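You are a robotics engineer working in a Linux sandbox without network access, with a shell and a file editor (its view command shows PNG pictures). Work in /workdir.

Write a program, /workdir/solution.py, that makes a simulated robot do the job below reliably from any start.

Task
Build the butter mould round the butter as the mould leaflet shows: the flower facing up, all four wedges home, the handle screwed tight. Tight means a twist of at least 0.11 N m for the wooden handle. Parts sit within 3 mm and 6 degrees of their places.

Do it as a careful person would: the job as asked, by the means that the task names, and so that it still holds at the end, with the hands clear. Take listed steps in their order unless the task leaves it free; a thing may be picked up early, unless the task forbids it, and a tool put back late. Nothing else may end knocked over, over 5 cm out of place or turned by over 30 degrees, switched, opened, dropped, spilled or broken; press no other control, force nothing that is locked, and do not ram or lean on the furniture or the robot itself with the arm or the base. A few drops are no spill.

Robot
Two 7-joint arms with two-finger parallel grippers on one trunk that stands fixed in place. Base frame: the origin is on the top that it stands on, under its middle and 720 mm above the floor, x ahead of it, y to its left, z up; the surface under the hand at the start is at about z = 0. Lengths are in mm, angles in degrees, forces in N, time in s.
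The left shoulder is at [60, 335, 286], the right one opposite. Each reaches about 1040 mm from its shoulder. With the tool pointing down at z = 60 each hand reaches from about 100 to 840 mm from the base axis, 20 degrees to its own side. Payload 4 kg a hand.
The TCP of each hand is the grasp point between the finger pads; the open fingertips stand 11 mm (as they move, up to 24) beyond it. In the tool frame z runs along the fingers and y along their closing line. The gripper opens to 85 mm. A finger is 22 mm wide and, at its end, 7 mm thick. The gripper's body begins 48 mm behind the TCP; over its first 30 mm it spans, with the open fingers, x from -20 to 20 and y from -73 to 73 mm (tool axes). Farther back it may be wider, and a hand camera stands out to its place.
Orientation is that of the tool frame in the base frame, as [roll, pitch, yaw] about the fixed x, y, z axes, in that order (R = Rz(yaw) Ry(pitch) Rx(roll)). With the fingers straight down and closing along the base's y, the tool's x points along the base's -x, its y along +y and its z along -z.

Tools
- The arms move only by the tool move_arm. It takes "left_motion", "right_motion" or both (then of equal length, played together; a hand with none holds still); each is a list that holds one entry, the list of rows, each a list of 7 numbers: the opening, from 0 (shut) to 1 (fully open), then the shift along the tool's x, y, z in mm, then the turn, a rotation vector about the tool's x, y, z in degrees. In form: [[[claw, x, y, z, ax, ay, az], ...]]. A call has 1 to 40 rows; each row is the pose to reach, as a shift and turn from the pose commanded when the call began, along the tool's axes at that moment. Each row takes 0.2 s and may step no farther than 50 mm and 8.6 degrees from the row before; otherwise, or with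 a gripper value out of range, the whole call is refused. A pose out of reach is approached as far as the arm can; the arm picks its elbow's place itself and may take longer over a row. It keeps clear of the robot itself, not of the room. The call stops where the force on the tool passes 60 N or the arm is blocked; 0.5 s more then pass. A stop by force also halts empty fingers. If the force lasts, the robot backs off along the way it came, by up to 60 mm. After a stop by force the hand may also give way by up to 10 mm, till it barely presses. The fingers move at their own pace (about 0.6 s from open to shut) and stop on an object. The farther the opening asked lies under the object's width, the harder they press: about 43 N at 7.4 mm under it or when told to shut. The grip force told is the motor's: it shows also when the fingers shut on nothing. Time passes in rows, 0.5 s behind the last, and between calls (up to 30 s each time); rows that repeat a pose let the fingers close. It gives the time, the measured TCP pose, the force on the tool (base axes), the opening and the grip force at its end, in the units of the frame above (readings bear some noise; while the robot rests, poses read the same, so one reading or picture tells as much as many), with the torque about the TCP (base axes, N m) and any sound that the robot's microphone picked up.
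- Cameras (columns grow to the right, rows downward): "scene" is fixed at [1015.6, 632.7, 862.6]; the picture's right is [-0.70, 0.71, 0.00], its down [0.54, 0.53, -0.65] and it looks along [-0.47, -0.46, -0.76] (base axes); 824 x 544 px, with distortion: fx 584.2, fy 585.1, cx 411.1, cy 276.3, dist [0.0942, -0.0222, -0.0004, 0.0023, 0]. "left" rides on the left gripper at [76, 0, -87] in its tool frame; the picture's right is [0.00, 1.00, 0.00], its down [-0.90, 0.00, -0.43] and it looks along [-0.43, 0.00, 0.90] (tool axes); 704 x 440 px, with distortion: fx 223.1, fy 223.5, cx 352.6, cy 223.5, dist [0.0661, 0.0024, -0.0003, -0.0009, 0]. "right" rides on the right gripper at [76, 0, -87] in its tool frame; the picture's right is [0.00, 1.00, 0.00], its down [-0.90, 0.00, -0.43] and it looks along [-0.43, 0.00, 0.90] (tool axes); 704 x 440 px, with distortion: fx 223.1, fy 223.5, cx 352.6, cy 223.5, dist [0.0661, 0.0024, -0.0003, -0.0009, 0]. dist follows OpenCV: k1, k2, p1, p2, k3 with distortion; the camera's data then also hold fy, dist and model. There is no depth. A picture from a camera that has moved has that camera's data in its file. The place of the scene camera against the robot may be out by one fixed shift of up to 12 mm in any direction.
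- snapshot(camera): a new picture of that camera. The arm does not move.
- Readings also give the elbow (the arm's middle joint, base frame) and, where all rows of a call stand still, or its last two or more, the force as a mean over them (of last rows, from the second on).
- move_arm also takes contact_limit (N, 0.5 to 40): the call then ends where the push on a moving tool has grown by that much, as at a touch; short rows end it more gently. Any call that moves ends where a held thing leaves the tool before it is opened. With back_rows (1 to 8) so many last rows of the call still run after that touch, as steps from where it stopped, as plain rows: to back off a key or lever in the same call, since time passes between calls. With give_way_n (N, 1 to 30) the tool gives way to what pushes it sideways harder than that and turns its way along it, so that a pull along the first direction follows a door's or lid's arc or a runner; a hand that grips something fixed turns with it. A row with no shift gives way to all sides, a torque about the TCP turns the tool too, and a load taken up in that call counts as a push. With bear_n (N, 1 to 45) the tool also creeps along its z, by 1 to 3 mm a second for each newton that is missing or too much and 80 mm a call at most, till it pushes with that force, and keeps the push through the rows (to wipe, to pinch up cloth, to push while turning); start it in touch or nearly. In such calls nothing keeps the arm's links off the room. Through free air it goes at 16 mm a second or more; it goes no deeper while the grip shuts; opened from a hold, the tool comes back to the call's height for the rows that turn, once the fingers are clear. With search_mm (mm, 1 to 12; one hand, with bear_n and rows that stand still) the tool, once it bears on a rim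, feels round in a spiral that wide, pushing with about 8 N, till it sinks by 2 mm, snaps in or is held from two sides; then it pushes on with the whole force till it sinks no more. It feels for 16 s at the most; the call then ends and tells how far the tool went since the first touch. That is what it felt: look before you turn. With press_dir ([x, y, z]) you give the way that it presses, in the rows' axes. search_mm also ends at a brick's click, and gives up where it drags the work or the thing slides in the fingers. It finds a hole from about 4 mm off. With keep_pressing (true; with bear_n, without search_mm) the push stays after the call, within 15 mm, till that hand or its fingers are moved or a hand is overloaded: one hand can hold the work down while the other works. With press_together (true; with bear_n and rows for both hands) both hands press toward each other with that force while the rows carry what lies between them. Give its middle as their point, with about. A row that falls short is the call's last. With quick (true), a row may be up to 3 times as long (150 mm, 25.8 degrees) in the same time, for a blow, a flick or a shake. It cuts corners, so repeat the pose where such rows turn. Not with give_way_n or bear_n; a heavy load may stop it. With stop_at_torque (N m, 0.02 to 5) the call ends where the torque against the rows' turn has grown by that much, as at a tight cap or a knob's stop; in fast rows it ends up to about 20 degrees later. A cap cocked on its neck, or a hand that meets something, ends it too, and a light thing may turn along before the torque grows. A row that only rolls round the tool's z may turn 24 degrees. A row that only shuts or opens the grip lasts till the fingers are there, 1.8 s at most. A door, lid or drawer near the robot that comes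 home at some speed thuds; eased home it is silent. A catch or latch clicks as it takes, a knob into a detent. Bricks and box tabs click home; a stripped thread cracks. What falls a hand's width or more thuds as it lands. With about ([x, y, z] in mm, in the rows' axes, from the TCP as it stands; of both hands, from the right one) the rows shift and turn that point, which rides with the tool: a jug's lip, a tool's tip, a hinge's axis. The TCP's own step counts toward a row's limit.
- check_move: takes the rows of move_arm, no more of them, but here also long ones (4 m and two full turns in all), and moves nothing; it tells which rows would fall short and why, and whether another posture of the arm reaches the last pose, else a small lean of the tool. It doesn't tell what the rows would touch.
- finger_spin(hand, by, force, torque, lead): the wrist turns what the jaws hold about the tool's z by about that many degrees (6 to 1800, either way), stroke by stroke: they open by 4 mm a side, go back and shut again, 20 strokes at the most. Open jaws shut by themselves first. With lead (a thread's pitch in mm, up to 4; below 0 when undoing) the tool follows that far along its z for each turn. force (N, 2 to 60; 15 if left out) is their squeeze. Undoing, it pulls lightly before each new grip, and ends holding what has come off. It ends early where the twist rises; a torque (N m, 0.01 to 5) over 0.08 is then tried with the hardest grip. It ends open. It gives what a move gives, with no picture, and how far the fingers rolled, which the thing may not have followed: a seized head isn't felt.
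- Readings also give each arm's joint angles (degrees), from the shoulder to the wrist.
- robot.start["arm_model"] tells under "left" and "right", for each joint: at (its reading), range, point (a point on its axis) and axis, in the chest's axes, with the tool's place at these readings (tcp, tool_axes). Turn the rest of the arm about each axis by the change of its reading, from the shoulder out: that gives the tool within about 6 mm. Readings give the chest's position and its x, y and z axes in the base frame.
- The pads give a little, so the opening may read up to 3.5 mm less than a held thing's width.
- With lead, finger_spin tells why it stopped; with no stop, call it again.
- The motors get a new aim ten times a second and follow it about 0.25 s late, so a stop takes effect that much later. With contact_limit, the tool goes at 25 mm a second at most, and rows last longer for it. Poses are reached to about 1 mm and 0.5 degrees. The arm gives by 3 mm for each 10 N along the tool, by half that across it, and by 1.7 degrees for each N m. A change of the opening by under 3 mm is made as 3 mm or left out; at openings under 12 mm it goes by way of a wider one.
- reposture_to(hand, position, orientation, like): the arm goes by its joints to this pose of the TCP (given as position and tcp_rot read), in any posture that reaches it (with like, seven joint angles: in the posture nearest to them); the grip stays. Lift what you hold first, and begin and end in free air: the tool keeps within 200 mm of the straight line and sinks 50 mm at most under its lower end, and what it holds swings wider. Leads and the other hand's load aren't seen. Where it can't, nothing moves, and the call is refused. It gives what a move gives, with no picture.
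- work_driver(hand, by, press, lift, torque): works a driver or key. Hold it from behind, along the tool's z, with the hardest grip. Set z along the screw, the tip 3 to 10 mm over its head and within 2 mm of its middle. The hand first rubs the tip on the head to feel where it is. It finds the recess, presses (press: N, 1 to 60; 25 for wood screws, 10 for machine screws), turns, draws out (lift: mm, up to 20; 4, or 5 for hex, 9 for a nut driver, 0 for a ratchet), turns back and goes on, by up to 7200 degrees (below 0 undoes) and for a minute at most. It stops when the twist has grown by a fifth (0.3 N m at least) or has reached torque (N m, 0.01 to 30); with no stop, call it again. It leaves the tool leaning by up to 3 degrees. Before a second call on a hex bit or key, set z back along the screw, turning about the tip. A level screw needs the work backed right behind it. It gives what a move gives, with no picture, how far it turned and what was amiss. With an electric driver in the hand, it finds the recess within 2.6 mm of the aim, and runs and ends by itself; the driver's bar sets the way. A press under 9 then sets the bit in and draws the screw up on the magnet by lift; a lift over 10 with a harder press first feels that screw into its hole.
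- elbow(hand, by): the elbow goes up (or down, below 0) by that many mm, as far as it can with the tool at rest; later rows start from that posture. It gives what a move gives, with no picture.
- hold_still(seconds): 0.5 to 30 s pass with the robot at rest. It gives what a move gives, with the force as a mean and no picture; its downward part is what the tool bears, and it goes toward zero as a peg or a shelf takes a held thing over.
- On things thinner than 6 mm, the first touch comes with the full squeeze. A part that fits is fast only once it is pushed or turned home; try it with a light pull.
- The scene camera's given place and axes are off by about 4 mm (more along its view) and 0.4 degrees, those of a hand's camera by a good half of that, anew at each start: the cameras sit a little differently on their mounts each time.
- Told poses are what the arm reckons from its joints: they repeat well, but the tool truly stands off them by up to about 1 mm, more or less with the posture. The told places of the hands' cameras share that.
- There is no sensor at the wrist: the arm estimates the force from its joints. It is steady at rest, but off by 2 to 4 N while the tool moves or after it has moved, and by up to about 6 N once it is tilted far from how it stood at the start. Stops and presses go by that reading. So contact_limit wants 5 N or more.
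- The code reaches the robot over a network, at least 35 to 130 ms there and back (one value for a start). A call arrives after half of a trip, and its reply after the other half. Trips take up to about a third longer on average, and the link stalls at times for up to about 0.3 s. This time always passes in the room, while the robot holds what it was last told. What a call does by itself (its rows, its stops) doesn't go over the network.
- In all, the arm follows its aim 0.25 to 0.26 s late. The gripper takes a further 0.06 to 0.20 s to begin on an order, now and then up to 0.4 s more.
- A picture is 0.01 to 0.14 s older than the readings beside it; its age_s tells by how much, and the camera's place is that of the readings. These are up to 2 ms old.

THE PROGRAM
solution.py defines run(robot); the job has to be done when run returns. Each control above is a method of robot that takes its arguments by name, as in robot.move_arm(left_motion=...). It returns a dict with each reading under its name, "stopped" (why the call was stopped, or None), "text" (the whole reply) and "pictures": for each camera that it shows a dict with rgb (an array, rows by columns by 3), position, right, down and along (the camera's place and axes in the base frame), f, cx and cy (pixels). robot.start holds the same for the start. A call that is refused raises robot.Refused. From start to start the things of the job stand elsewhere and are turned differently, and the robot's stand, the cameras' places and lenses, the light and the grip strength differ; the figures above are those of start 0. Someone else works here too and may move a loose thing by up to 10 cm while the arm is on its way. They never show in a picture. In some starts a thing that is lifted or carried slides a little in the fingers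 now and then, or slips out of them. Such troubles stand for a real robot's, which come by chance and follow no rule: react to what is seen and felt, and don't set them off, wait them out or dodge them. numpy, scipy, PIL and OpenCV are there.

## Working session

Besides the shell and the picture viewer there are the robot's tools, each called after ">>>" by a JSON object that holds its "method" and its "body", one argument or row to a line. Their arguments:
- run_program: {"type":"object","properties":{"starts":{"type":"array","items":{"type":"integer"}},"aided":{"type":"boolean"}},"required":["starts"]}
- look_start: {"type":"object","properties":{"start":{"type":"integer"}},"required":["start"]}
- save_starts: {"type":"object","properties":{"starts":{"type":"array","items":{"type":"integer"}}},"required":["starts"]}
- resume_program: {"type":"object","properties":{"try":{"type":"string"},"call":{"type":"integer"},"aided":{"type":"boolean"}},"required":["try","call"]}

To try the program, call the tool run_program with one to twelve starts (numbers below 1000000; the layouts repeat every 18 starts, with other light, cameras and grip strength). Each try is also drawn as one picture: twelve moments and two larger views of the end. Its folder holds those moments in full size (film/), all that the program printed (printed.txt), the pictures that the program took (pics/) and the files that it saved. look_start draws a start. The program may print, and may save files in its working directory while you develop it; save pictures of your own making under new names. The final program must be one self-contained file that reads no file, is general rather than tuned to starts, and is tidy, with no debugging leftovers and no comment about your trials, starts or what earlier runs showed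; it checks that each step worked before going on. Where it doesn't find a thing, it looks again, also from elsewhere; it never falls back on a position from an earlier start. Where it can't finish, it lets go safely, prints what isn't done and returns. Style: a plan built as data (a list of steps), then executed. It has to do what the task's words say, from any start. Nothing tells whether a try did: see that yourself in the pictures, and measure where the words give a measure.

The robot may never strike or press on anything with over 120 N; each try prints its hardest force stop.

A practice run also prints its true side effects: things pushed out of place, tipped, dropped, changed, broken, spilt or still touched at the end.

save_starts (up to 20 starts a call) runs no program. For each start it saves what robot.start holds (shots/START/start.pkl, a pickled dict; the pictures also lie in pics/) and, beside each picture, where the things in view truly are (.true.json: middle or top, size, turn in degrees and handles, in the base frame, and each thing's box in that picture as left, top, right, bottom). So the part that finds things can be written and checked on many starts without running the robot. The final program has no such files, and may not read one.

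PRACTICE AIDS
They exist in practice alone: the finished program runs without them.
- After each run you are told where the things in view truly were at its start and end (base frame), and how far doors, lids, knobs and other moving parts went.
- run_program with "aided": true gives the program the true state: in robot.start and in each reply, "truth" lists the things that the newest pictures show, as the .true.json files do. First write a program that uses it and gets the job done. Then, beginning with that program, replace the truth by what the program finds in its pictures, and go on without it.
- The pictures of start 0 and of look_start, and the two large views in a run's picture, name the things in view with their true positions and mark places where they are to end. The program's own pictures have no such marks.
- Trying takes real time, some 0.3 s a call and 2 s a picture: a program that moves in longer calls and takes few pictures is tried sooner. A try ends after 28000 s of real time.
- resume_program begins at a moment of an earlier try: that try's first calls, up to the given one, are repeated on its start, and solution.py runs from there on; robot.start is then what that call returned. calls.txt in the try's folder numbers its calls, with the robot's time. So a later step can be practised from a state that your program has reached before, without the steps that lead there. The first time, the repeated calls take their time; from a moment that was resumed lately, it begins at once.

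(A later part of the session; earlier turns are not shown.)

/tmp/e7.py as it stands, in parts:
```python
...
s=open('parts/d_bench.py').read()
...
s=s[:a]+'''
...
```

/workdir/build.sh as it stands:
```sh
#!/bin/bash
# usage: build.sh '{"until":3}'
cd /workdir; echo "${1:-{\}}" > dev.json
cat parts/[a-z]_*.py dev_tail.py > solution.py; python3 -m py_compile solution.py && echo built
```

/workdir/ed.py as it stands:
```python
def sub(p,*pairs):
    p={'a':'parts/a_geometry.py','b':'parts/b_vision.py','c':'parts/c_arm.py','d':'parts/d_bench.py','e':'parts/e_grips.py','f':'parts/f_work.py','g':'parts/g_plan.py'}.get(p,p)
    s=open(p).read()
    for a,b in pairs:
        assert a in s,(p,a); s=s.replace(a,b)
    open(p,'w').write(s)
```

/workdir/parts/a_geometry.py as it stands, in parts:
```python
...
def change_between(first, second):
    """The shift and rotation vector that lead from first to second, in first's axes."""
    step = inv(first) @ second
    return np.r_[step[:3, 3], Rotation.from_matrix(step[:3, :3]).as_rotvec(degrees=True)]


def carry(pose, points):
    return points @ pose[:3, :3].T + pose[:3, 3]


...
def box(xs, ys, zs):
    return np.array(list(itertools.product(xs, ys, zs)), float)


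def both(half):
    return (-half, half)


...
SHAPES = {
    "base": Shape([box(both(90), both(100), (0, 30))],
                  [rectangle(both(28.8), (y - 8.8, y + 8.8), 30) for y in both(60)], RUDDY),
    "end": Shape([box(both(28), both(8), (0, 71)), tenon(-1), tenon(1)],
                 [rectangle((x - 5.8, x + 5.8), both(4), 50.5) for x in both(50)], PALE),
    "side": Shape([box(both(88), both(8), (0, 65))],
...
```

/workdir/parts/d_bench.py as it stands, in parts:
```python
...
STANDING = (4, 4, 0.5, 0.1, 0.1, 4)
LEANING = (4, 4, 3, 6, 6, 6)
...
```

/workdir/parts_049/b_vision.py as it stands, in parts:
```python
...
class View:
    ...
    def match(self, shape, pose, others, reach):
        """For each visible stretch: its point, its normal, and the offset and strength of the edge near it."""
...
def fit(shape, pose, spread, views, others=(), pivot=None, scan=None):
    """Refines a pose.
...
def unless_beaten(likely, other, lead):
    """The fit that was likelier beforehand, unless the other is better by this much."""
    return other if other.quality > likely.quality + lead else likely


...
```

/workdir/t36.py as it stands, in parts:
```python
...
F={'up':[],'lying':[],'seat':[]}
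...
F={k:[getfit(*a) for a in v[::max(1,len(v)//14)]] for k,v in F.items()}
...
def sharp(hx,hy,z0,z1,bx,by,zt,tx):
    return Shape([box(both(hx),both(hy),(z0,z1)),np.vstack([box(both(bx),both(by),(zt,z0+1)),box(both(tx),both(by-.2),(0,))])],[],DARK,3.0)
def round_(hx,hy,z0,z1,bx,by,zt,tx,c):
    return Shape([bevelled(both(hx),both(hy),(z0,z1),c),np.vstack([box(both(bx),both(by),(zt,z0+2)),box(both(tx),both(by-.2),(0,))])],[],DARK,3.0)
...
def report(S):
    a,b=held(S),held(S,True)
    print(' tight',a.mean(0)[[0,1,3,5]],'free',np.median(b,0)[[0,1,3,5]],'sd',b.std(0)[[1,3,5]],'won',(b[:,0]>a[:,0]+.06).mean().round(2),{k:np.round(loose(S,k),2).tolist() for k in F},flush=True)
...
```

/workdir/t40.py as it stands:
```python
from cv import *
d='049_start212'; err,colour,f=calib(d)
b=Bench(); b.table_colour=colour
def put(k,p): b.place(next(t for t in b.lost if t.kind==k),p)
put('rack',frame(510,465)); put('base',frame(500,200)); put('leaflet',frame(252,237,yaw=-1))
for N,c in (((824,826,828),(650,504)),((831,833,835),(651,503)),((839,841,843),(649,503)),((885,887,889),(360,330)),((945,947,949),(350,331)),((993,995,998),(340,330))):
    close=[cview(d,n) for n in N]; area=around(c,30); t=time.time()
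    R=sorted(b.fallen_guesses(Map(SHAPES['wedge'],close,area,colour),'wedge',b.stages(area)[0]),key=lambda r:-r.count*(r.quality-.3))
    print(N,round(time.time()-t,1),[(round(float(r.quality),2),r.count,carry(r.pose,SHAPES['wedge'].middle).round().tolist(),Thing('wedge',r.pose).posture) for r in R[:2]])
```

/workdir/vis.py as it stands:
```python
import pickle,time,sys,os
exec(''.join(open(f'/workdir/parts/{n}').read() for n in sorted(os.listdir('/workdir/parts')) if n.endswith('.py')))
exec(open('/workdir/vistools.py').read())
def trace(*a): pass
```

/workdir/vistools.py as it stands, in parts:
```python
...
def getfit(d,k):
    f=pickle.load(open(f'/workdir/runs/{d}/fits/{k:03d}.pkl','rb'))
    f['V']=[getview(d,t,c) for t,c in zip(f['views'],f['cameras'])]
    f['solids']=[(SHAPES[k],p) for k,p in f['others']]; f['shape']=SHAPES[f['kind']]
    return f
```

```bash
cd /workdir; sed -n 330,560p parts/f_work.py; cat parts/g_plan.py; cat dev_tail.py
```

```text
        found = unless_beaten(fit(thing.shape, pose, (0.5, 0.3, 0.6, 0.2, 0.3, 0.4), [view], others, pivot), slid(0), 0.06)
        if found.quality < 0.55:
            found = unless_beaten(found, max(map(slid, (-66, -44, -22, 22, 44, 66)), key=lambda other: other.quality), 0.12)
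        trace("held", thing, found, [view], change_between(pivot, found.pose @ inv(pose) @ pivot))
        if found.quality > 0.4:
            self.grip, thing.pose = inv(view.tool) @ found.pose, found.pose
        return found.quality > 0.4

    def see_mould(self, view, kind=None):
        """Updates the place of the base with all that is fitted, and then those of the fitted parts of one kind."""
        bench, base = self.bench, self.base
        fitted = [thing for thing in bench.things if thing.seated]
        mould = base.shape.joined_by([(thing.shape, inv(base.pose) @ thing.pose) for thing in fitted])
        found = fit(mould, base.pose, (2, 2, 0.2, 0.03, 0.03, 1), [view], bench.solids(base, *fitted), scan=(12, 12, 0, 0, 0, 5))
        trace("base", base, found, [view])
        if found.quality < 0.33:
            raise Setback("the base is not where it was", base)
        bench.place(base, found.pose)
        for thing in bench.of_kind(kind):
            if thing.seated:
                found = fit(thing.shape, thing.pose, (0.3, 0.3, 0.1, 0.1, 0.1, 0.3), [view], bench.solids(thing))
                trace("base:host", thing, found, [view], change_between(thing.pose, found.pose))
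                if found.quality > 0.55:
                    thing.pose = found.pose
                elif found.quality < 0.47 and found.count > 55 and not bench.is_locked(thing):
                    raise Setback(f"the {thing.seated.name} has left its place", thing)

    def seat_of(self, step):
        """Where a part belongs; it shares the play of the ends in their slots, or that of the lid."""
        seat = self.base.pose @ step.seat
        hosts = [thing for thing in self.bench.of_kind(step.host) if thing.seated]
        weights = np.array([1 / norm(host.middle[:2] - seat[:2, 3]).clip(1) ** 4 for host in hosts])
        for host, weight in zip(hosts, weights / weights.sum()):
            seat[:2, 3] += weight * (host.pose - self.base.pose @ host.seated.seat)[:2, 3]
        return seat

    def is_near_seat(self, thing, step, limits=(3, 3, 3, 6)):
        """Whether a part is square to its seat, and within limits of it along the seat's axes and in tilt."""
        there = inv(self.seat_of(step)) @ thing.pose
        square = thing.kind == "handle" or abs(there[0, 1]) < 0.1
        return square and (np.r_[abs(there[:3, 3]), angle_between(there[:3, 2], UP)] < limits).all()

    def line_up(self, step, far, near):
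        """Brings the held part before its seat, looking from the far place and then from the near one."""
        self.travel(self.seat_of(step) @ far @ inv(self.grip))
        for _ in range(4):
            view = self.hand.look()
            if not self.see_held(view) or angle_between(self.grip[:3, 2], -UP) > 16:
                raise Setback(f"the {step.name} does not sit in the fingers as it should", self.held)
            self.see_mould(view, step.host)
            goal = self.seat_of(step) @ near
            if norm(change_between(goal, self.held.pose)) < 2:
                break
            self.bring((goal, SLOW), touch=8)
        return self.seat_of(step)

    def confirm(self, thing, step):
        """Looks whether a part sits in its seat, from a second and a third place if one does not tell."""
        seat, views = self.seat_of(step), []
        heading, thing.pose = np.clip(heading_of(self.hand.aim), -100, 100), seat
        for shift in ((-45, 35), (-30, -45), (10, 10)):
            height = carry(seat, thing.shape.corners)[:, 2].max() + 40
            views.append(self.look_from(downward(*seat[:2, 3], height, heading) @ frame(*shift)))
            self.see_mould(views[-1])
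            seat, others = self.seat_of(step), self.bench.solids(thing)
            found = fit(thing.shape, seat, (2, 2, 1.5, 1, 1, 2), views, others)
            trace("confirm", thing, found, views, change_between(seat, found.pose))
            is_seen = found.quality > max(thing.habit.gone, 0.55 - 0.05 * len(views))
            if is_seen and self.is_near_seat(Thing(thing.kind, found.pose), step):
                thing.pose, thing.seated = fit(thing.shape, seat, (0.5, 0.5, 0.1, 0.05, 0.05, 0.5), views, others).pose, step
                return
        raise Setback(f"the {step.name} does not sit in its place", thing)

    # ---- the ways in which parts are fitted

    def sink(self, step):
        """Lowers the held part into its seat, feeling for anything in its way."""
        for nudge in NUDGES:
            seat = self.line_up(step, frame(z=step.entry + 28), frame(z=step.entry + 4)) @ frame(*nudge)
            self.bring((raised(seat, step.entry + 2), 2), (raised(seat, step.entry - 4), CREEP),
                       (raised(seat, min(step.entry - 4, 3)), np.clip(step.entry / 8, CREEP, SLOW)),
                       (raised(seat, -1), CREEP), touch=6)
            trace("down", change_between(seat, self.held.pose))
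            if self.held.pose[2, 3] - seat[2, 3] < max(3, step.play[2] - 1):
                return
            self.bring((raised(seat, step.entry + 8), SLOW))
        raise Setback(f"the {step.name} does not go into its place")

    def release(self, thing, step):
        if self.held:
            self.let_go()

    def let_settle(self, floor):
        """Lets the held part stand level on the floor that it touches, and takes it again."""
        hand, thing, width = self.hand, self.held, self.hand.width
        hand.set_opening(width + 5)
        hand.set_opening(0)
        if abs(hand.width - width) > 2:
            raise Setback(f"the {thing.kind} has slipped", thing)
        level = frame(*thing.pose[:2, 3], floor, yaw=bearing(thing.pose[:, 0]))
        found = fit(thing.shape, level, (1, 0.3, 0.02, 0.02, 0.02, 0.3), [hand.look()], self.bench.solids(thing))
        trace("settled", thing, found, change_between(level, found.pose))
        self.grip, thing.pose = inv(hand.pose) @ found.pose, found.pose

    def hang_on_tenons(self, step):
        """Stands the held side on the base and slides it onto the tenons, as far as the fingers leave room."""
        out = np.sign(step.seat[0, 3])
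        for along, up in NUDGES:
            seat = self.line_up(step, frame(y=out * 52, z=18), frame(y=out * 44, z=4))
            self.bring((seat @ frame(y=out * 44, z=-4), CREEP), touch=5)
            trace("touched", change_between(seat, self.held.pose))
            self.let_settle(seat[2, 3])
            self.bring(*((seat @ frame(along, out * distance, 0.7 + up), stride)
                         for distance, stride in ((41, CREEP), (33, CREEP), (20, 3))), touch=9)
            trace("slid", change_between(seat, self.held.pose))
            if abs(change_between(seat, self.held.pose)[1]) < 29:
                return self.let_go(7, 32)
            self.bring((seat @ frame(y=out * 46, z=0.7), SLOW))
        raise Setback(f"the {step.name} does not go onto the tenons")

    def push_home(self, side, step):
        """Takes a side by its top edge and pushes it against the ends."""
        out, seat = np.sign(step.seat[0, 3]), self.seat_of(step)
        side.pose = seat @ frame(y=(inv(seat) @ side.pose)[1, 3])
        self.hand.opening, self.taken_from = SIDE_TOP_GRIP.opening, None
        self.see_mould(self.look_from(raised(side.pose @ SIDE_TOP_GRIP.tool, 36)), step.host)
        seat = self.seat_of(step)
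        self.grasp(side, SIDE_TOP_GRIP)
        for push in (6, 9, 12):
            self.bring((seat @ frame(y=-out * 0.7, z=0.4), 2.5), touch=push)
            trace("home", change_between(seat, side.pose))
            if out * change_between(seat, side.pose)[1] < 1:
                break
        self.let_go(7, 30)

    def screw_tight(self, handle, step):
        """Turns the handle down, each stroke from the middle of the mould; at a second attempt it is loosened first."""
        hand, grip, again = self.hand, USUAL_GRIPS["handle"][0], not self.held
        middle = (self.seat_of(step) + self.base.pose @ step.seat)[:2, 3] / 2
        tool = downward(*middle, (handle.pose @ grip.tool if again else hand.pose)[2, 3], 60)
        self.held = None
        hand.set_opening(grip.width + 12)
        if again:
            self.travel(raised(tool @ frame(yaw=STROKE), 48))
            self.go((tool @ frame(yaw=STROKE), SLOW), touch=8)
            hand.spin(-STROKE, lead=-PITCH)
            hand.set_opening(grip.width + 12)
        for stroke in range(12):
            self.go((raised(tool, -PITCH * stroke * STROKE / 360), SLOW))
            hand.spin(STROKE, lead=PITCH, torque=TWIST)
            trace("spun", hand.stopped, hand.pose)
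            if "rose to the torque" in (hand.stopped or ""):
                return self.let_go(6, 45)
        raise Setback("the handle does not get tight", handle)

    def close_up(self, handle, step):
        """Pushes the sides, which the twist has spread, back against the ends with the shut fingers."""
        handle.pose, self.hand.opening = self.seat_of(step), 0
        for out in (1, -1):
            before, against = (self.base.pose @ downward(out * x, 0, 84 + fingertip(0)) for x in (62, 54.3))
            self.travel(raised(before, 25))
            self.go((before, SLOW), (against, CREEP), touch=8)
            self.go((before, SLOW), (raised(before, 25), 15))

    # ---- working through the plan

    def open_steps(self):
        return [step for step in self.plan if not any(thing.seated is step for thing in self.bench.things)]

    def part_for(self, step):
        """The loose part that is to go in next; the table is surveyed while something is missing."""
        bench = self.bench
        for _ in range(2):
            needed = {"base", step.kind} & set(bench.lost_kinds())
            if bench.lost and self.surveys < (MOST_SURVEYS if needed else 2):
                self.survey()
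        loose = [thing for thing in bench.of_kind(step.kind) if not thing.seated]
        for thing in bench.lost:
            if thing is self.base or thing.kind == step.kind and not loose:
                raise Setback(f"the {thing.kind} has not been found", thing)
        return min(loose, key=lambda thing: norm(thing.middle - self.seat_of(step)[:3, 3]))

    def perform(self, step):
        thing = self.part_for(step)
        if not self.is_near_seat(thing, step, step.play):
            self.clear_the_way(thing, step)
            self.fetch(thing, step)
            step.begin(self, step)
        for finish in step.finish:
            finish(self, thing, step)
        self.confirm(thing, step)
        if not self.open_steps():
            self.look_again(self.base.middle)
            if undone := self.open_steps():
                raise Setback(f"the {undone[0].name} has left its place")

    def recover(self, setback):
        """Frees the hand, and looks again at what a setback has put in doubt."""
        doubtful, spot = setback.thing, self.hand.pose[:3, 3]
        self.free_the_hand()
        if self.bench.things:
            self.look_again(doubtful.middle if doubtful else spot, doubtful)

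    def work(self):
        """Takes the open steps in their order; after a setback it recovers and goes on with the first that is open."""
        setback = None
        while self.open_steps() and self.setbacks < MOST_SETBACKS:
            try:
                if setback:
                    self.recover(setback)
                    setback = None
                else:
                    self.perform(self.open_steps()[0])
            except Setback as trouble:
                print(f"Setback: {trouble}.")
                setback = trouble
                self.setbacks += 1

    def withdraw(self):
        """Puts down whatever is held and takes the hand away from the work."""
        for _ in range(3):
            try:
                if self.held or self.hand.holds_something():
                    self.free_the_hand()
                return self.travel(downward(*REST))
            except Setback as setback:
                print(f"Setback: {setback}.")
        self.hand.set_opening(FULL_OPENING)


# ---------------------------------------------------------------- the plan

@dataclass(eq=False)
class Step:
    name: str
    kind: str
    seat: np.ndarray                    # in the frame of the base
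    entry: float = 0                    # how far above its seat the part first meets others
    begin: object = Worker.sink
    finish: tuple = (Worker.release,)
    play: tuple = (3, 3, 3, 6)          # how far from its seat, and how tilted, the part is once begun
    host: str = "end"                   # the kind of part whose play the seat shares


PLAN = [
    Step("left end", "end", frame(0, 60, 24), 6, play=(3, 3, 2, 2.5), host=None),
    Step("right end", "end", frame(0, -60, 24), 6, play=(3, 3, 2, 2.5), host=None),
    Step("flower plate", "plate", frame(0, 0, 30, yaw=-90), 65),
    Step("butter", "butter", frame(0, 0, 46, yaw=-90), 49),
    Step("near side", "side", frame(-36, 0, 30, yaw=-90), 0, Worker.hang_on_tenons, (Worker.push_home,), (3, 38, 3, 6)),
    Step("far side", "side", frame(36, 0, 30, yaw=-90), 0, Worker.hang_on_tenons, (Worker.push_home,), (3, 38, 3, 6)),
    Step("far left wedge", "wedge", frame(50.4, 60, 44.5), 30),
    Step("far right wedge", "wedge", frame(50.4, -60, 44.5), 30),
    Step("near left wedge", "wedge", frame(-50.4, 60, 44.5, yaw=180), 30),
    Step("near right wedge", "wedge", frame(-50.4, -60, 44.5, yaw=180), 30),
    Step("lid", "lid", frame(0, 0, 84, yaw=-90), 11),
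    Step("handle", "handle", frame(0, 0, 114), 13, Worker.sink, (Worker.screw_tight, Worker.close_up), (3, 3, 10, 6), "lid"),
]


def run(robot):
    worker = Worker(robot, PLAN)
    try:
        worker.work()
    except Exception as error:
        print(f"The work was broken off: {error!r}.")
    worker.withdraw()
    left = [step.name for step in worker.open_steps()]
    print(f"Not done: {', '.join(left)}." if left else "The mould is built.")


# ================================================================ development harness
import warnings; warnings.simplefilter("ignore")
exec(open('/workdir/vistools.py').read())
import os, traceback, json
DEV = json.load(open('/workdir/dev.json'))
LOG = open('log.txt', 'w', buffering=1)
RES = open('residuals.txt', 'w', buffering=1)
STATE = dict(n=0, truth=[], k=0, t=0, worker=None)

def fmt(a):
    if isinstance(a, np.ndarray): return str(desc(a) if a.shape == (4, 4) else a)
    if isinstance(a, Thing): return f"{a.kind}{desc(a.pose)}" + (f" terr={terr(a.kind, a.pose, STATE['truth']):.1f}" if STATE['truth'] else '')
    if isinstance(a, Fit): return f"q={a.quality:.2f} l={100*a.latest:.0f} n={a.count} {desc(a.pose)}"
    if isinstance(a, float): return f"{a:.2f}"
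    return str(a)

def trace(tag, *args):
    views = next((a for a in args if isinstance(a, list)), None)
    extra = ''
    if views:
        thing = next(a for a in args if isinstance(a, Thing)); found = next(a for a in args if isinstance(a, Fit))
        STATE['k'] += 1; os.makedirs('fits', exist_ok=True)
        w = STATE['worker']
        pickle.dump(dict(tag=tag, kind=thing.kind, prior=thing.pose, pose=found.pose, views=[v.tag for v in views],
                         cameras=[v.camera for v in views], others=[(t.kind, t.pose) for t in w.bench.things if t is not thing]),
                    open(f"fits/{STATE['k']:03d}.pkl", 'wb'))
        extra = f" fit#{STATE['k']}"
    print(f"  {tag}:", *(fmt(a) for a in args if not isinstance(a, list)), extra, file=LOG)

class Recorder:
    def __init__(s, robot): s.r = robot; s.start = robot.start; s.Refused = robot.Refused; STATE['truth'] = robot.start.get('truth') or []
    def __getattr__(s, name):
        def call(**k):
            STATE['n'] += 1
            r = getattr(s.r, name)(**k)
            if r.get('truth'):
                STATE['recent'] = STATE.get('recent', [])[-3:] + [r['truth']]; STATE['truth'] = sum(STATE['recent'], [])
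            opts = {a: b for a, b in k.items() if not a.endswith('motion')}
            if 'left_position' in r:
                rows = k.get('left_motion', [[]])[0]
                now = frame(*r['left_position'], *r['left_tcp_rot'])
                if rows and 'pose' in STATE: print(STATE['n'], int(bool(r['stopped'])), norm(rows[-1][1:4]), *(now - STATE['pose'] @ from_change(rows[-1][1:]))[:3, 3].round(2), file=RES)
                STATE['pose'] = now
                print(f"#{STATE['n']} t={r['t']} {name[:4]} {len(rows)} {opts or ''} p={r['left_position']} r={r['left_tcp_rot']} F={r['left_ft_force']} w={r['left_gripper_width']} g={r['left_grasp_force']} j7={r['left_joint angles'][6]},{wrist_angle(now):.0f},sag={286 + raised_elbow(now)[0][2] - r['left_elbow'][2]:.0f},j={np.round(r['left_joint angles'][:6]).astype(int).tolist()}".replace(', ', ' '),
                      r['stopped'] or '', *(l for l in r['text'].split('\n') if not l.startswith(('left_', 'right_', 'chest', 't:', 'left joints', 'right joints', 'truth')) and l.strip() and l.strip() != r['stopped']), file=LOG)
            return r
        return call

_look = Hand.look
def look(self):
    v = _look(self); v.tag = STATE['n']; os.makedirs('views', exist_ok=True)
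    pic = dict(v.picture); pic['rgb'] = cv2.imencode('.png', pic['rgb'][..., ::-1], [cv2.IMWRITE_PNG_COMPRESSION, 1])[1]
    pickle.dump(dict(pic=pic, tool=v.tool, camera=v.camera, width=self.width, truth=STATE['truth']), open(f"views/{v.tag:03d}.pkl", 'wb'))
    print(f"#{v.tag} look", file=LOG)
    return v
Hand.look = look

def pack(t): return dict(t.__dict__, seated=next((i for i, st in enumerate(PLAN) if st is t.seated), None))
def unpack(t): return Thing(**dict(t, seated=None if t['seated'] is None else PLAN[t['seated']]))
def dump_state(w, name, **more):
    pickle.dump(dict(things=[pack(t) for t in w.bench.things], lost=[pack(t) for t in w.bench.lost], colour=w.bench.table_colour, err=w.hand.camera_error,
                     opening=w.hand.opening, aim=w.hand.aim, n=STATE['n'], surveys=w.surveys, setbacks=w.setbacks, **more), open(f'{name}.pkl', 'wb'))

class Enough(BaseException): pass

_init, _perform, _recover, _ready, _line_up, _run, _hunt = Worker.__init__, Worker.perform, Worker.recover, Hand.make_ready, Worker.line_up, run, Worker.search
def init(w, robot, plan):
    _init(w, robot, plan); STATE['worker'] = w
    if DEV.get('pick'):
        DEV['drops'] = np.random.default_rng(int(robot.start['left_position'][0] * 10) + DEV.get('seed', 0)).choice(DEV.get('among', range(12)), DEV['pick'], replace=False).tolist()
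        print('drops', sorted(DEV['drops']))
    if DEV.get('resume'):
        d = pickle.load(open(DEV['resume'], 'rb')); STATE['n'] = d['n']
        w.bench.things = [unpack(t) for t in d['things']]; w.bench.lost = [unpack(t) for t in d['lost']]; w.bench.table_colour = d['colour']
        w.hand.camera_error, w.hand.opening, w.hand.aim, w.surveys, w.setbacks = d['err'], d['opening'], d['aim'], d['surveys'], d['setbacks']
        allthings = w.bench.things + w.bench.lost
        w.base, = [t for t in allthings if t.kind == 'base']
        if 'doubt' in d:
            w.held = None if d['held'] is None else allthings[d['held']]; w.grip, w.taken_from = d['grip'], d['taken']
            STATE['pending'] = Setback('resumed', None if d['doubt'] is None else allthings[d['doubt']])
def ready(h):
    if not DEV.get('resume'): _ready(h)
def perform(w, step):
    if STATE.get('pending'): raise STATE.pop('pending')
    index = PLAN.index(step)
    if STATE['n'] > 2: w.hand.send(np.zeros((1, 6))); dump_state(w, f"state{STATE['n']}")
    print(f"=== step {index} {step.name} (resume at call {STATE['n']}) cpu {time.process_time():.0f}", file=LOG)
    if index >= DEV.get('until', 99): raise Enough
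    _perform(w, step)
def recover(w, setback):
    a = w.bench.things + w.bench.lost
    w.hand.send(np.zeros((1, 6)))
    dump_state(w, f"state{STATE['n']}", held=a.index(w.held) if w.held else None, doubt=a.index(setback.thing) if setback.thing else None, grip=w.grip, taken=w.taken_from)
    print(f"  SETBACK {setback} (resume at call {STATE['n']}) cpu {time.process_time():.0f}", file=LOG)
    if w.setbacks > DEV.get('patience', 99): raise Enough
    _recover(w, setback)
_draw = Worker.draw_out
def draw(w, *a):
    STATE["draws"] = STATE.get("draws", 0) + 1
    if STATE["draws"] > DEV.get("draws", 4): raise Enough
    _draw(w, *a)
Worker.draw_out = draw
def hunt(w, views, area, *a):
    b = w.bench; t0 = time.process_time(); n = STATE['n']
    if not any(is_within(t.middle, area) for t in b.lost): return
    os.makedirs('hunts', exist_ok=True)
    pickle.dump(dict(views=[v.tag for v in views], cameras=[v.camera for v in views], area=area, things=[pack(t) for t in b.things], lost=[pack(t) for t in b.lost], colour=b.table_colour, args=a), open(f"hunts/{n}_{len(a)}.pkl", 'wb'))
    _hunt(w, views, area, *a)
    print(f"  hunted#{n} {time.process_time() - t0:.0f}s, lost:", b.lost_kinds(), file=LOG)
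def drop_on_way(w, goal):
    rng = np.random.default_rng(int(abs(w.hand.pose[0, 3]) * 1000) + DEV.get('seed', 0))
    def dropping(*legs, **o):
        poses = []
        for goal, stride in legs: poses += between(poses[-1] if poses else w.hand.aim, goal, stride)
        k = max(2, int(len(poses) * rng.uniform(*DEV.get('share', (0.15, 0.9))))); poses = poses[:k][:38]
        while norm(change_between(w.hand.aim, poses[-1])[3:]) > 160: poses.pop()
        rows = [[w.hand.opening / 85, *map(float, change_between(w.hand.aim, p))] for p in poses]
        o = min(1, (w.hand.width + 14) / 85)
        for r in rows[-2:]: r[0] = o
        rows.append(list(rows[-1]))
        w.hand.note(w.hand.robot.move_arm(left_motion=[rows])); w.hand.set_opening(0)
        return True
    w.hand.move = dropping
    try: w.travel(goal)
    finally: del w.hand.move
def chance(w):
    if STATE.get('chances', 0) < DEV.get('most', 0) and w.held.kind in DEV.get('kinds', HABITS) and np.random.default_rng(STATE['n'] + DEV.get('seed', 0)).random() < DEV.get('odds', 0):
        STATE['chances'] = STATE.get('chances', 0) + 1
        return True
def line_up(w, step, far, near):
    index = PLAN.index(step)
    if index in DEV.get('drops', ()) and index not in STATE.setdefault('dropped', set()) or chance(w):
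        STATE.setdefault('dropped', set()).add(index); drop_on_way(w, w.seat_of(step) @ far @ inv(w.grip))
    return _line_up(w, step, far, near)
_set_down = Worker.set_down
def set_down(w, pose, hover=42):
    if chance(w): drop_on_way(w, raised(pose, hover) @ inv(w.grip))
    _set_down(w, pose, hover)
Worker.set_down = set_down
Worker.__init__, Worker.perform, Worker.recover, Hand.make_ready, Worker.line_up, Worker.search = init, perform, recover, ready, line_up, hunt

_work = Worker.work
def work(w):
    try: _work(w)
    except Exception:
        traceback.print_exc(file=LOG); raise
Worker.work = work

def run(robot):
    robot = Recorder(robot); t0 = time.process_time()
    try:
        try: _run(robot)
        except Enough: pass
        if DEV.get('extra'): exec(open(DEV['extra']).read(), dict(globals(), w=STATE['worker'], robot=robot))
    except Exception:
        traceback.print_exc(file=LOG); print(traceback.format_exc()[-300:])
    print('cpu', round(time.process_time() - t0), 'calls', STATE['n'])
```

```bash
cd /workdir; cat t36.py; echo ------; cat t39.py; echo -----; cat t35.py; echo ----; cat devlib.py; cat cv.py; sed -n 95,128p parts/a_geometry.py
```

```text
from vis import *
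import glob,re
first=[r for r in pickle.load(open('first_held.pkl','rb')) if r[0]=='wedge']
H=[getfit(d,n) for _,d,n,*_ in first[::3]]
for f in H: f['pivot']=f['V'][0].tool@frame(z=fingertip(16)-10)
F={'up':[],'lying':[],'seat':[]}
for fn in sorted(glob.glob('runs/0[34]*/log.txt')):
    d=fn.split('/')[1]
    for l in open(fn):
        m=re.match(r'  (inspect|suspect|confirm): wedge\[.*?q=([\d.]+).*fit#(\d+)',l)
        if m and float(m[2])>.5 and os.path.exists(f'runs/{d}/fits/{int(m[3]):03d}.pkl'):
            p=pickle.load(open(f'runs/{d}/fits/{int(m[3]):03d}.pkl','rb'))['pose']
            F['seat' if m[1]=='confirm' else 'up' if p[2,2]>.9 else 'lying'].append((d,int(m[3])))
F={k:[getfit(*a) for a in v[::max(1,len(v)//14)]] for k,v in F.items()}
for f in H+sum(F.values(),[]):
    f['solids']=[s for s in f['solids'] if norm(s[1][:3,3]-f['pose'][:3,3])<160]
def bevelled(xs,ys,zs,c):
    ins=lambda a:(a[0]+c,a[1]-c)
    return np.vstack([box(xs,ins(ys),ins(zs)),box(ins(xs),ys,ins(zs)),box(ins(xs),ins(ys),zs)])
def sharp(hx,hy,z0,z1,bx,by,zt,tx):
    return Shape([box(both(hx),both(hy),(z0,z1)),np.vstack([box(both(bx),both(by),(zt,z0+1)),box(both(tx),both(by-.2),(0,))])],[],DARK,3.0)
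def round_(hx,hy,z0,z1,bx,by,zt,tx,c):
    return Shape([bevelled(both(hx),both(hy),(z0,z1),c),np.vstack([box(both(bx),both(by),(zt,z0+2)),box(both(tx),both(by-.2),(0,))])],[],DARK,3.0)
def held(S,free=False):
    R=[fit(S,f['prior'],*(((3,0.5,3,0.5,3,2),f['V'],(),f['pivot'],(8,0,13,0,12,0)) if free else ((0.5,0.3,0.6,0.2,0.3,0.4),f['V'],(),f['pivot']))) for f in H]
    return np.array([[r.quality,*change_between(f['pivot'],r.pose@inv(f['prior'])@f['pivot'])] for r,f in zip(R,H)])
def loose(S,k):
    R=[fit(S,f['pose'],LEANING if k=='lying' else STANDING,f['V'],f['solids']) for f in F[k]]
    return np.mean([r.quality for r in R]),np.mean([r.count for r in R])
def report(S):
    a,b=held(S),held(S,True)
    print(' tight',a.mean(0)[[0,1,3,5]],'free',np.median(b,0)[[0,1,3,5]],'sd',b.std(0)[[1,3,5]],'won',(b[:,0]>a[:,0]+.06).mean().round(2),{k:np.round(loose(S,k),2).tolist() for k in F},flush=True)
if __name__=='__main__':
    print(len(H),{k:len(v) for k,v in F.items()})
    make,p={'s':(sharp,[4.7,7.7,30,69.7,4.8,3.4,6,1.5]),'r':(round_,[4.9,7.9,30,70,4.8,3.4,6,1.5,1.2])}[sys.argv[1]]; p=np.array(p); report(make(*p))
    def score(p):
        S=make(*p); a=held(S); return a[:,0].mean()-.1*(a.mean(0)[[1,3]]**2).sum()+.35*sum(loose(S,k)[0] for k in ('up','lying'))
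    best=score(p); t=time.time()
    for step in (.4,.25,.25,.15):
        for i in range(len(p)):
            for s in (-1,1):
                moved=False
                while time.time()-t<480:
                    q=p.copy(); q[i]+=s*step*(2 if i in (2,3,6) else 1); v=score(q)
                    if v<=best+.001: break
                    p,best,moved=q,v,True
                if moved: break
    print(sys.argv[1],p,round(time.time()-t)); report(make(*p))
------
# the blade's believed x error after two looks, for old and new settings
from t36 import *
def two(S,sx,lead=.06):
    E=[]
    for f in H:
        pose=f['prior']
        for _ in range(2):
            pose=unless_beaten(fit(S,pose,(0.5,0.3,0.6,0.2,0.3,0.4),f['V'],(),f['pivot']),fit(S,pose,(sx,0.5,3,0.5,3,2),f['V'],(),f['pivot'],(8,0,13,0,12,0)),lead).pose
        P=np.array([[0,0,6.],[0,0,30]]); d=carry(inv(f['pivot']),carry(pose,P))-carry(inv(f['pivot']),carry(f['prior'],P)); E.append([*d[:,0],d[0,2]])
    E=np.array(E); print('mean',E.mean(0),'sd',E.std(0),'min',E.min(0),'max',E.max(0))
two(sharp(4.7,7.7,30,69.7,4.8,3.4,6,1.5),3)
for S in (SHAPES['wedge'],sharp(3.75,7.7,30.5,70.5,4.4,3.4,6.8,1.25)): two(S,3); two(S,1.2); two(S,.6); report(S)
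-----
from vis import *
import glob,re,collections
rows=collections.defaultdict(list); first=[]
for f in sorted(glob.glob('runs/0[34]*/log.txt')):
    d=f.split('/')[1]; fresh=False
    for l in open(f):
        if l.startswith('  grip:'): fresh=True
        m=re.match(r'  held: (\w+)\[.*?q=([\d.]+).*?\] ([\d.]+) \[(.*?)\]\s+fit#(\d+)',l)
        if m and fresh:
            fresh=False; k=m[1]; ch=np.array(m[4].split(),float); rows[k].append((float(m[2]),float(m[3]),*ch))
            if os.path.exists(f'runs/{d}/fits/{int(m[5]):03d}.pkl'): first.append((k,d,int(m[5]),float(m[2]),float(m[3]),ch))
pickle.dump(first,open('first_held.pkl','wb'))
for k,r in rows.items():
    r=np.array(r); won=r[:,1]>r[:,0]+.06
    print(k,len(r),'median',np.median(r,0).round(2),'won',won.sum())
    print('    ',' '.join(f'({a[2]:.0f},{a[4]:.0f},{a[6]:.0f}|{a[1]-a[0]:.2f})' for a in r[won]))
print(len(first))
----
import numpy as np, os, pickle, sys
from scipy.spatial.transform import Rotation as Rot
def Rof(rpy): return Rot.from_euler('xyz', rpy, degrees=True).as_matrix()
def down(yaw=0, tilt=0, side=0):
    return Rot.from_euler('z',yaw,degrees=True).as_matrix()@np.diag([-1.,1,-1])@Rot.from_euler('y',tilt,degrees=True).as_matrix()@Rot.from_euler('x',side,degrees=True).as_matrix()
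class A:
    def __init__(s, robot): s.r=robot; s.last=robot.start; s.n=0
    def pose(s,h): return np.array(s.last[h+'_position']), Rof(s.last[h+'_tcp_rot'])
    def go(s,h,p,R,claw=1,**k):
        p0,R0=s.pose(h)
        d=R0.T@(np.array(p)-p0); rv=Rot.from_matrix(R0.T@R).as_rotvec(degrees=True)
        n=int(max(1,np.ceil(np.linalg.norm(d)/40),np.ceil(np.linalg.norm(rv)/8)))
        rows=[[claw,*(d*(i+1)/n),*(rv*(i+1)/n)] for i in range(n)]
        rows=[[float(x) for x in r] for r in rows]
        s.last=s.r.move_arm(**{h+'_motion':[rows]},**k)
        print('GO',h,np.round(p),'->',s.last[h+'_position'],s.last[h+'_tcp_rot'],s.last[h+'_joint angles'],s.last['stopped'])
        return s.last
    def snap(s,h,name):
        r=s.r.snapshot(camera=h)
        pickle.dump(dict(pic=r['pictures'][h],read={k:v for k,v in s.last.items() if k!='pictures'},truth=r.get('truth')),open(f'{name}.pkl','wb'))
        import cv2; cv2.imwrite(f'{name}.png',r['pictures'][h]['rgb'][...,::-1])
# views of a clean run
from vis import *
import json,glob
@functools.cache
def mount(d):
    s=pickle.load(open(f"shots/{d.split('start')[1]}/start.pkl",'rb'))
    return inv(frame(*s['left_position'],*s['left_tcp_rot']))@told_camera(s['pictures']['left'])
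def raw(d,n,width=85,err=np.eye(4)):
    p=json.load(open(f'runs/{d}/pics/{n:03d}_left.json')); p['rgb']=cv2.imread(f'runs/{d}/pics/{n:03d}_left.png')[...,::-1].copy()
    v=View(p,told_camera(p)@inv(mount(d)),told_camera(p)@err,gripper_shape(width)); v.tag=n; v.truth=[]
    return v
@functools.cache
def calib(d):
    N=sorted(int(os.path.basename(f).split("_")[0]) for f in glob.glob(f"runs/{d}/pics/*left.json")); V=[raw(d,n) for n in N[1:9]]
    colour=np.median(np.vstack([hues(v.image[::8,::8])[v.free[::8,::8]>0.9] for v in V]),0)
    ns=sorted(int(os.path.basename(f).split('_')[0]) for f in glob.glob(f'runs/{d}/pics/*left.json'))[9:13]
    f,err=calibrate(frame(500,200),[raw(d,n) for n in ns]); return err,colour,f
def cview(d,n,width=85): return raw(d,n,width,calib(d)[0])
    return np.vstack([(corners + ball) * [i, j, 1] for i in (-1, 1) for j in (-1, 1)])


def rectangle(xs, ys, z):
    return np.array([[xs[0], ys[0], z], [xs[1], ys[0], z], [xs[1], ys[1], z], [xs[0], ys[1], z]], float)


class Shape:
    """Convex pieces with outlines drawn on them, cut into short stretches of edge; its probes lie on them and inside."""

    def __init__(self, pieces, marks=(), colour=None, spacing=4.0):
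        self.colour = colour
        self.pieces, edges = [], []
        for points in pieces:
            hull = ConvexHull(points)
            self.pieces.append(np.unique(hull.equations.round(5), axis=0))
            for i, j in zip(*np.nonzero(hull.neighbors > np.arange(len(hull.neighbors))[:, None])):
                normals = hull.equations[[i, hull.neighbors[i, j]], :3]
                bend = angle_between(*normals)
                if bend > 0.5:
                    edges.append((*points[np.delete(hull.simplices[i], j)], *normals, bend > 50))
        for outline in marks:
            edges += [(a, b, UP, UP, True) for a, b in zip(outline, np.roll(outline, -1, 0))]
        stretches = []
        for a, b, first, second, sharp in edges:
            count = max(1, round(norm(b - a) / spacing))
            stretches += [(a + (b - a) * (k + 0.5) / count, (b - a) / count, first, second, sharp)
                          for k in range(count) if norm(b - a) > 1.2]
        self.points, self.spans, self.normal_a, self.normal_b, self.sharp = map(np.array, zip(*stretches))
        corners = np.vstack(pieces)
        self.corners = corners[ConvexHull(corners).vertices]
        self.middle = (corners.min(0) + corners.max(0)) / 2
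        self.radius = norm(corners - self.middle, axis=1).max()
        self.probes = np.vstack([self.points, *((piece[::len(piece) // 9 + 1] + piece.mean(0)) / 2 for piece in pieces)])
```

```bash
cd /workdir; grep -h "suspect: wedge" runs/04*/log.txt | sed -E 's/\[[^]]*\]//g' | awk '{print $3,$4,$6}' | head -80 | column -c 160; nproc
```

```text
2bash: column: command not found
```

```bash
cd /workdir; cat > t41.py <<'E'
from t36 import *
def two(S,sx,lead=.06):
    E=[]
    for f in H:
        pose=f['prior']
        for _ in range(2):
            pose=unless_beaten(fit(S,pose,(0.5,0.3,0.6,0.2,0.3,0.4),f['V'],(),f['pivot']),fit(S,pose,(sx,0.5,3,0.5,3,2),f['V'],(),f['pivot'],(8,0,13,0,12,0)),lead).pose
        P=np.array([[0,0,6.],[0,0,30]]); d=carry(inv(f['pivot']),carry(pose,P))-carry(inv(f['pivot']),carry(f['prior'],P)); E.append([*d[:,0],d[0,2]])
    E=np.array(E); print('  mean',E.mean(0),'sd',E.std(0),'min',E.min(0),'max',E.max(0))
def lows(S,k):
    R=[fit(S,f['pose'],LEANING if k=='lying' else STANDING,f['V'],f['solids']) for f in F[k]]
    print('  ',k,np.sort([r.quality for r in R]).round(2))
for name,S in dict(old=sharp(4.7,7.7,30,69.7,4.8,3.4,6,1.5),new=SHAPES['wedge'],mid=sharp(4.3,7.7,30.3,70.1,4.5,3.4,6.8,1.3),
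                   bev=round_(4.75,7.9,30,70.5,4.55,3.4,9.4,1.35,1.6)).items():
    print(name,len(S.points)); two(S,1.2); report(S); lows(S,'lying'); lows(S,'up'); lows(S,'seat')
E
time python3 t41.py
```

```text
old 150
  mean [-0.99 -0.72  0.34] sd [0.81 0.63 0.9 ] min [-2.83 -2.3  -2.19] max [0.68 0.69 2.56]
 tight [ 0.7  -0.14 -0.   -0.03] free [ 0.77 -0.93  0.4  -0.32] sd [0.96 1.27 1.24] won 0.55 {'up': [0.69, 72.67], 'lying': [0.69, 149.18], 'seat': [0.58, 46.4]}
   lying [0.55 0.59 0.62 0.64 0.64 0.65 0.67 0.69 0.69 0.7  0.7  0.7  0.72 0.73 0.79 0.8  0.81]
   up [0.53 0.54 0.59 0.65 0.68 0.7  0.72 0.72 0.73 0.73 0.74 0.74 0.74 0.75 0.79]
   seat [0.5  0.52 0.52 0.53 0.54 0.56 0.56 0.57 0.58 0.58 0.63 0.64 0.65 0.66 0.68]
new 150
  mean [-0.21 -0.21 -0.06] sd [0.58 0.52 0.45] min [-1.52 -1.23 -1.38] max [0.86 0.82 0.99]
 tight [ 0.75 -0.15 -0.05 -0.01] free [ 0.79 -0.96  0.79  0.63] sd [1.6  1.91 2.42] won 0.1 {'up': [0.73, 73.27], 'lying': [0.67, 141.82], 'seat': [0.61, 46.87]}
   lying [0.53 0.58 0.59 0.61 0.62 0.63 0.66 0.66 0.66 0.69 0.69 0.69 0.71 0.72 0.75 0.8  0.81]
   up [0.55 0.6  0.63 0.66 0.69 0.73 0.75 0.76 0.77 0.77 0.78 0.8  0.81 0.82 0.82]
   seat [0.43 0.45 0.5  0.52 0.53 0.56 0.59 0.65 0.68 0.69 0.69 0.69 0.71 0.72 0.72]
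mid 154
  mean [-0.34 -0.32 -0.04] sd [0.53 0.5  0.71] min [-1.66 -1.94 -2.83] max [0.61 0.51 1.74]
 tight [ 0.72 -0.22 -0.06 -0.03] free [ 0.76 -1.03  0.86  0.82] sd [1.15 1.58 2.07] won 0.29 {'up': [0.74, 71.53], 'lying': [0.69, 152.88], 'seat': [0.61, 46.33]}
   lying [0.52 0.61 0.63 0.64 0.65 0.66 0.67 0.67 0.68 0.7  0.71 0.72 0.73 0.75 0.75 0.79 0.81]
   up [0.57 0.6  0.68 0.68 0.7  0.71 0.73 0.76 0.77 0.77 0.8  0.8  0.83 0.83 0.83]
   seat [0.46 0.47 0.47 0.5  0.54 0.55 0.58 0.62 0.64 0.67 0.69 0.7  0.71 0.74 0.74]
bev 238
  mean [-0.13 -0.12 -0.22] sd [0.68 0.57 1.22] min [-2.15 -1.22 -6.29] max [1.7  1.52 4.16]
 tight [ 0.79 -0.11 -0.1  -0.01] free [ 0.83 -0.24  0.37 -0.32] sd [1.68 2.28 3.72] won 0.14 {'up': [0.76, 57.4], 'lying': [0.71, 134.65], 'seat': [0.63, 34.27]}
   lying [0.57 0.6  0.63 0.63 0.65 0.68 0.69 0.7  0.71 0.74 0.75 0.75 0.77 0.78 0.8  0.82 0.82]
   up [0.59 0.63 0.69 0.71 0.74 0.77 0.77 0.78 0.79 0.79 0.8  0.83 0.84 0.86 0.86]
   seat [0.46 0.53 0.56 0.58 0.59 0.63 0.64 0.66 0.66 0.67 0.67 0.68 0.69 0.7  0.7 ]
real	0m39.275s
user	0m48.614s
sys	0m1.816s
```

```bash
cd /workdir; cat > t42.py <<'E'
from t36 import *
L=[]
for fn in sorted(glob.glob('runs/0[34]*/log.txt')):
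    d=fn.split('/')[1]
    for l in open(fn):
        m=re.match(r'  (confirm): wedge\[.*?q=([\d.]+).*fit#(\d+)',l)
        if m and os.path.exists(f'runs/{d}/fits/{int(m[3]):03d}.pkl'): L.append((d,int(m[3]),float(m[2])))
print(len(L))
L=L[::2]
G=[getfit(d,n) for d,n,_ in L]
for f in G: f['solids']=[s for s in f['solids'] if norm(s[1][:3,3]-f['pose'][:3,3])<160]
for name,S in dict(old=sharp(4.7,7.7,30,69.7,4.8,3.4,6,1.5),new=SHAPES['wedge'],mid=sharp(4.3,7.7,30.3,70.1,4.5,3.4,6.8,1.3),
                   bev=round_(4.75,7.9,30,70.5,4.55,3.4,9.4,1.35,1.6)).items():
    R=[fit(S,f['prior'],(2,2,1.5,1,1,2),f['V'],f['solids']) for f in G]
    q=np.array([r.quality for r in R]); nv=np.array([len(f['V']) for f in G]); ch=np.array([change_between(f['prior'],r.pose) for f,r in zip(G,R)])
    print(name,'mean',q.mean().round(2),'pcts',np.percentile(q,[0,5,10,25,50]).round(2),'pass',(q>.55-.05*nv).mean().round(2),'ch',ch.mean(0)[:3],ch.std(0)[:3],np.abs(ch).max(0)[:3])
E
time python3 t42.py; sed -i 's/^d=/import sys\nif len(sys.argv)>1: SHAPES["wedge"]=eval(sys.argv[1])\nd=/' t40.py; sed -i '1a def sharp(hx,hy,z0,z1,bx,by,zt,tx): return Shape([box(both(hx),both(hy),(z0,z1)),np.vstack([box(both(bx),both(by),(zt,z0+1)),box(both(tx),both(by-.2),(0,))])],[],DARK,3.0)' t40.py; python3 t40.py 'sharp(4.3,7.7,30.3,70.1,4.5,3.4,6.8,1.3)'
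```

```text
142
old mean 0.55 pcts [0.29 0.34 0.39 0.5  0.56] pass 0.77 ch [ 0.   -0.44 -0.58] [0.8  0.82 0.74] [3.   2.14 2.08]
new mean 0.59 pcts [0.25 0.31 0.37 0.52 0.62] pass 0.77 ch [0.24 0.05 0.11] [1.13 0.66 0.63] [2.17 2.31 1.91]
mid mean 0.58 pcts [0.26 0.34 0.36 0.54 0.62] pass 0.79 ch [ 0.11 -0.01 -0.51] [0.85 0.74 0.71] [1.93 2.22 1.98]
bev mean 0.6 pcts [0.27 0.31 0.34 0.57 0.64] pass 0.83 ch [0.38 0.07 0.56] [1.06 0.52 0.6 ] [2.35 1.81 1.61]
(824, 826, 828) 7.1 [(0.59, 228, [649.0, 503.0, 8.0], (90, 0, 0)), (0.59, 227, [649.0, 503.0, 8.0], (90, 0, 0))]
(831, 833, 835) 7.2 [(0.63, 228, [649.0, 503.0, 8.0], (90, 0, 0)), (0.57, 187, [649.0, 504.0, 6.0], (90, 0, 0))]
(839, 841, 843) 7.2 [(0.61, 231, [649.0, 503.0, 8.0], (90, 0, 0)), (0.61, 234, [649.0, 503.0, 7.0], (90, 0, 0))]
(885, 887, 889) 6.9 [(0.37, 200, [363.0, 332.0, 14.0], (90, 0, 0)), (0.34, 161, [363.0, 335.0, 13.0], (90, 0, 0))]
(945, 947, 949) 6.7 [(0.46, 144, [353.0, 335.0, 12.0], (90, 0, 0)), (0.38, 209, [358.0, 332.0, -3.0], (90, 0, 0))]
(993, 995, 998) 6.6 [(0.34, 43, [337.0, 329.0, 14.0], (90, 0, 0)), (0.32, 31, [336.0, 316.0, 5.0], (90, 0, 0))]
real	0m27.043s
user	0m44.416s
sys	0m2.474s
```

```bash
cd /workdir; python3 - <<'E'
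from ed import sub
sub('a',("box(both(4), both(7.7), (30.5, 70.2))","box(both(4.3), both(7.7), (30.3, 70.1))"),("box(both(4.4), both(3.4), (6.8, 31.5))","box(both(4.5), both(3.4), (6.8, 31.3))"))
E
grep -n '"wedge": Shape' -A2 parts/a_geometry.py; cat ed.py; ./build.sh '{"draws":8}'; cat ev.py | head -40; cat lg.py
```

```text
203:    "wedge": Shape([box(both(4.3), both(7.7), (30.3, 70.1)),
204-                    np.vstack([box(both(4.5), both(3.4), (6.8, 31.3)), box(both(1.3), both(3.2), (0,))])],
205-                   [], DARK, 3.0),
def sub(p,*pairs):
    p={'a':'parts/a_geometry.py','b':'parts/b_vision.py','c':'parts/c_arm.py','d':'parts/d_bench.py','e':'parts/e_grips.py','f':'parts/f_work.py','g':'parts/g_plan.py'}.get(p,p)
    s=open(p).read()
    for a,b in pairs:
        assert a in s,(p,a); s=s.replace(a,b)
    open(p,'w').write(s)
built
# ev.py run dirs: events after the first survey, compactly
import sys,re
for d in sys.argv[1:]:
    print('#####',d); on=False; last=''
    for l in open(f'/workdir/runs/{d}/log.txt'):
        l=l.strip()
        if l.startswith('=== step'):
            m=re.match(r'=== step (\d+) (.*?) \(resume at call (\d+)\)',l)
            if m[1]!=last: print(f'\n[{m[1]} {m[2]} @{m[3]}]',end=' ')
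            else: print(f'@{m[3]}',end=' ')
            last=m[1]
        elif l.startswith('SETBACK'):
            on=True; m=re.match(r'SETBACK (.*?) \(resume at call (\d+)\)',l); print(f'!{m[1].replace("the ","")}@{m[2]}',end=' ')
        elif l.startswith('found:') and on:
            m=re.match(r'found: (\w+)\[(.*?)\]( terr=(\S+))? q=(\S+)',l); print(f'<{m[1]} {" ".join(str(round(float(x))) for x in m[2].split())} e{m[4]} q{m[5][1:]}>',end=' ')
        elif l.startswith('suspect:'):
            m=re.match(r'suspect: (\w+)\[(.*?)\]( terr=(\S+))? q=(\S+)',l)
            if float(m[5])<.56: print(f'?{m[1]} e{m[4]} q{m[5][1:]}',end=' ')
        elif l.startswith('hunted') and '[]' not in l: print('LOST',l.split('lost:')[1],end=' ')
        elif l.startswith('drag:'): print('DRAG',end=' ')
        elif l.startswith('grip:'):
            m=re.match(r'grip: \w+\[.*?\]( terr=\S+)? (\S+)',l); print('g'+('' if m[2]=='1.40' else m[2]),end=' ')
        elif 'Traceback' in l: print('CRASH')
    print()
import sys,re
# compact view of a log: lg.py dir from_step to_step [-q]
d=sys.argv[1]; a=int(sys.argv[2]) if len(sys.argv)>2 else -1; b=int(sys.argv[3]) if len(sys.argv)>3 and sys.argv[3][0]!='-' else a
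quiet='-q' in sys.argv
cur=-1
for l in open(f'/workdir/runs/{d}/log.txt'):
    l=l.rstrip()
    m=re.match(r'=== step (\d+)',l)
    if m: cur=int(m.group(1))
    if not a<=cur<=b or l.endswith(' look') or ' hold 0' in l: continue
    l=re.sub(r'stopped in row (\d+) \(left hand\): the force on the tool changed by as much as was asked.*',r'TOUCH@\1',l)
    l=l.replace("'contact_limit'",'cl').replace(', ',' ')
    l=l if "-j" in sys.argv else re.sub(r" j7=\S+j=\[.*?\]","",l); l=re.sub(r' t=\S+','',l); l=re.sub(r'\s+',' ',l).replace('[ ','[').replace(' ]',']')
    if l.startswith('#'):
        plain=re.search(r'g=\S+ ?$',l)
        if quiet and plain and ('{' not in l or 'cl: 8' in l): continue
        l=re.sub(r' r=\[.*?\]','',l)
    else:
        l=re.sub(r'(\w+)\[[^\]]*\]( terr=\S+)? q=',r'\1\2 q=',l)
        l=re.sub(r'(\.\d)\d',r'\1',l) if 'q=' not in l else re.sub(r'(?<!q=0)(\.\d)\d',r'\1',l)
    print(l[:330])
```

```bash
cd /workdir; ./build.sh '{"draws":8,"pick":2,"seed":11,"most":1,"odds":0.1}'
```

```text
built
```

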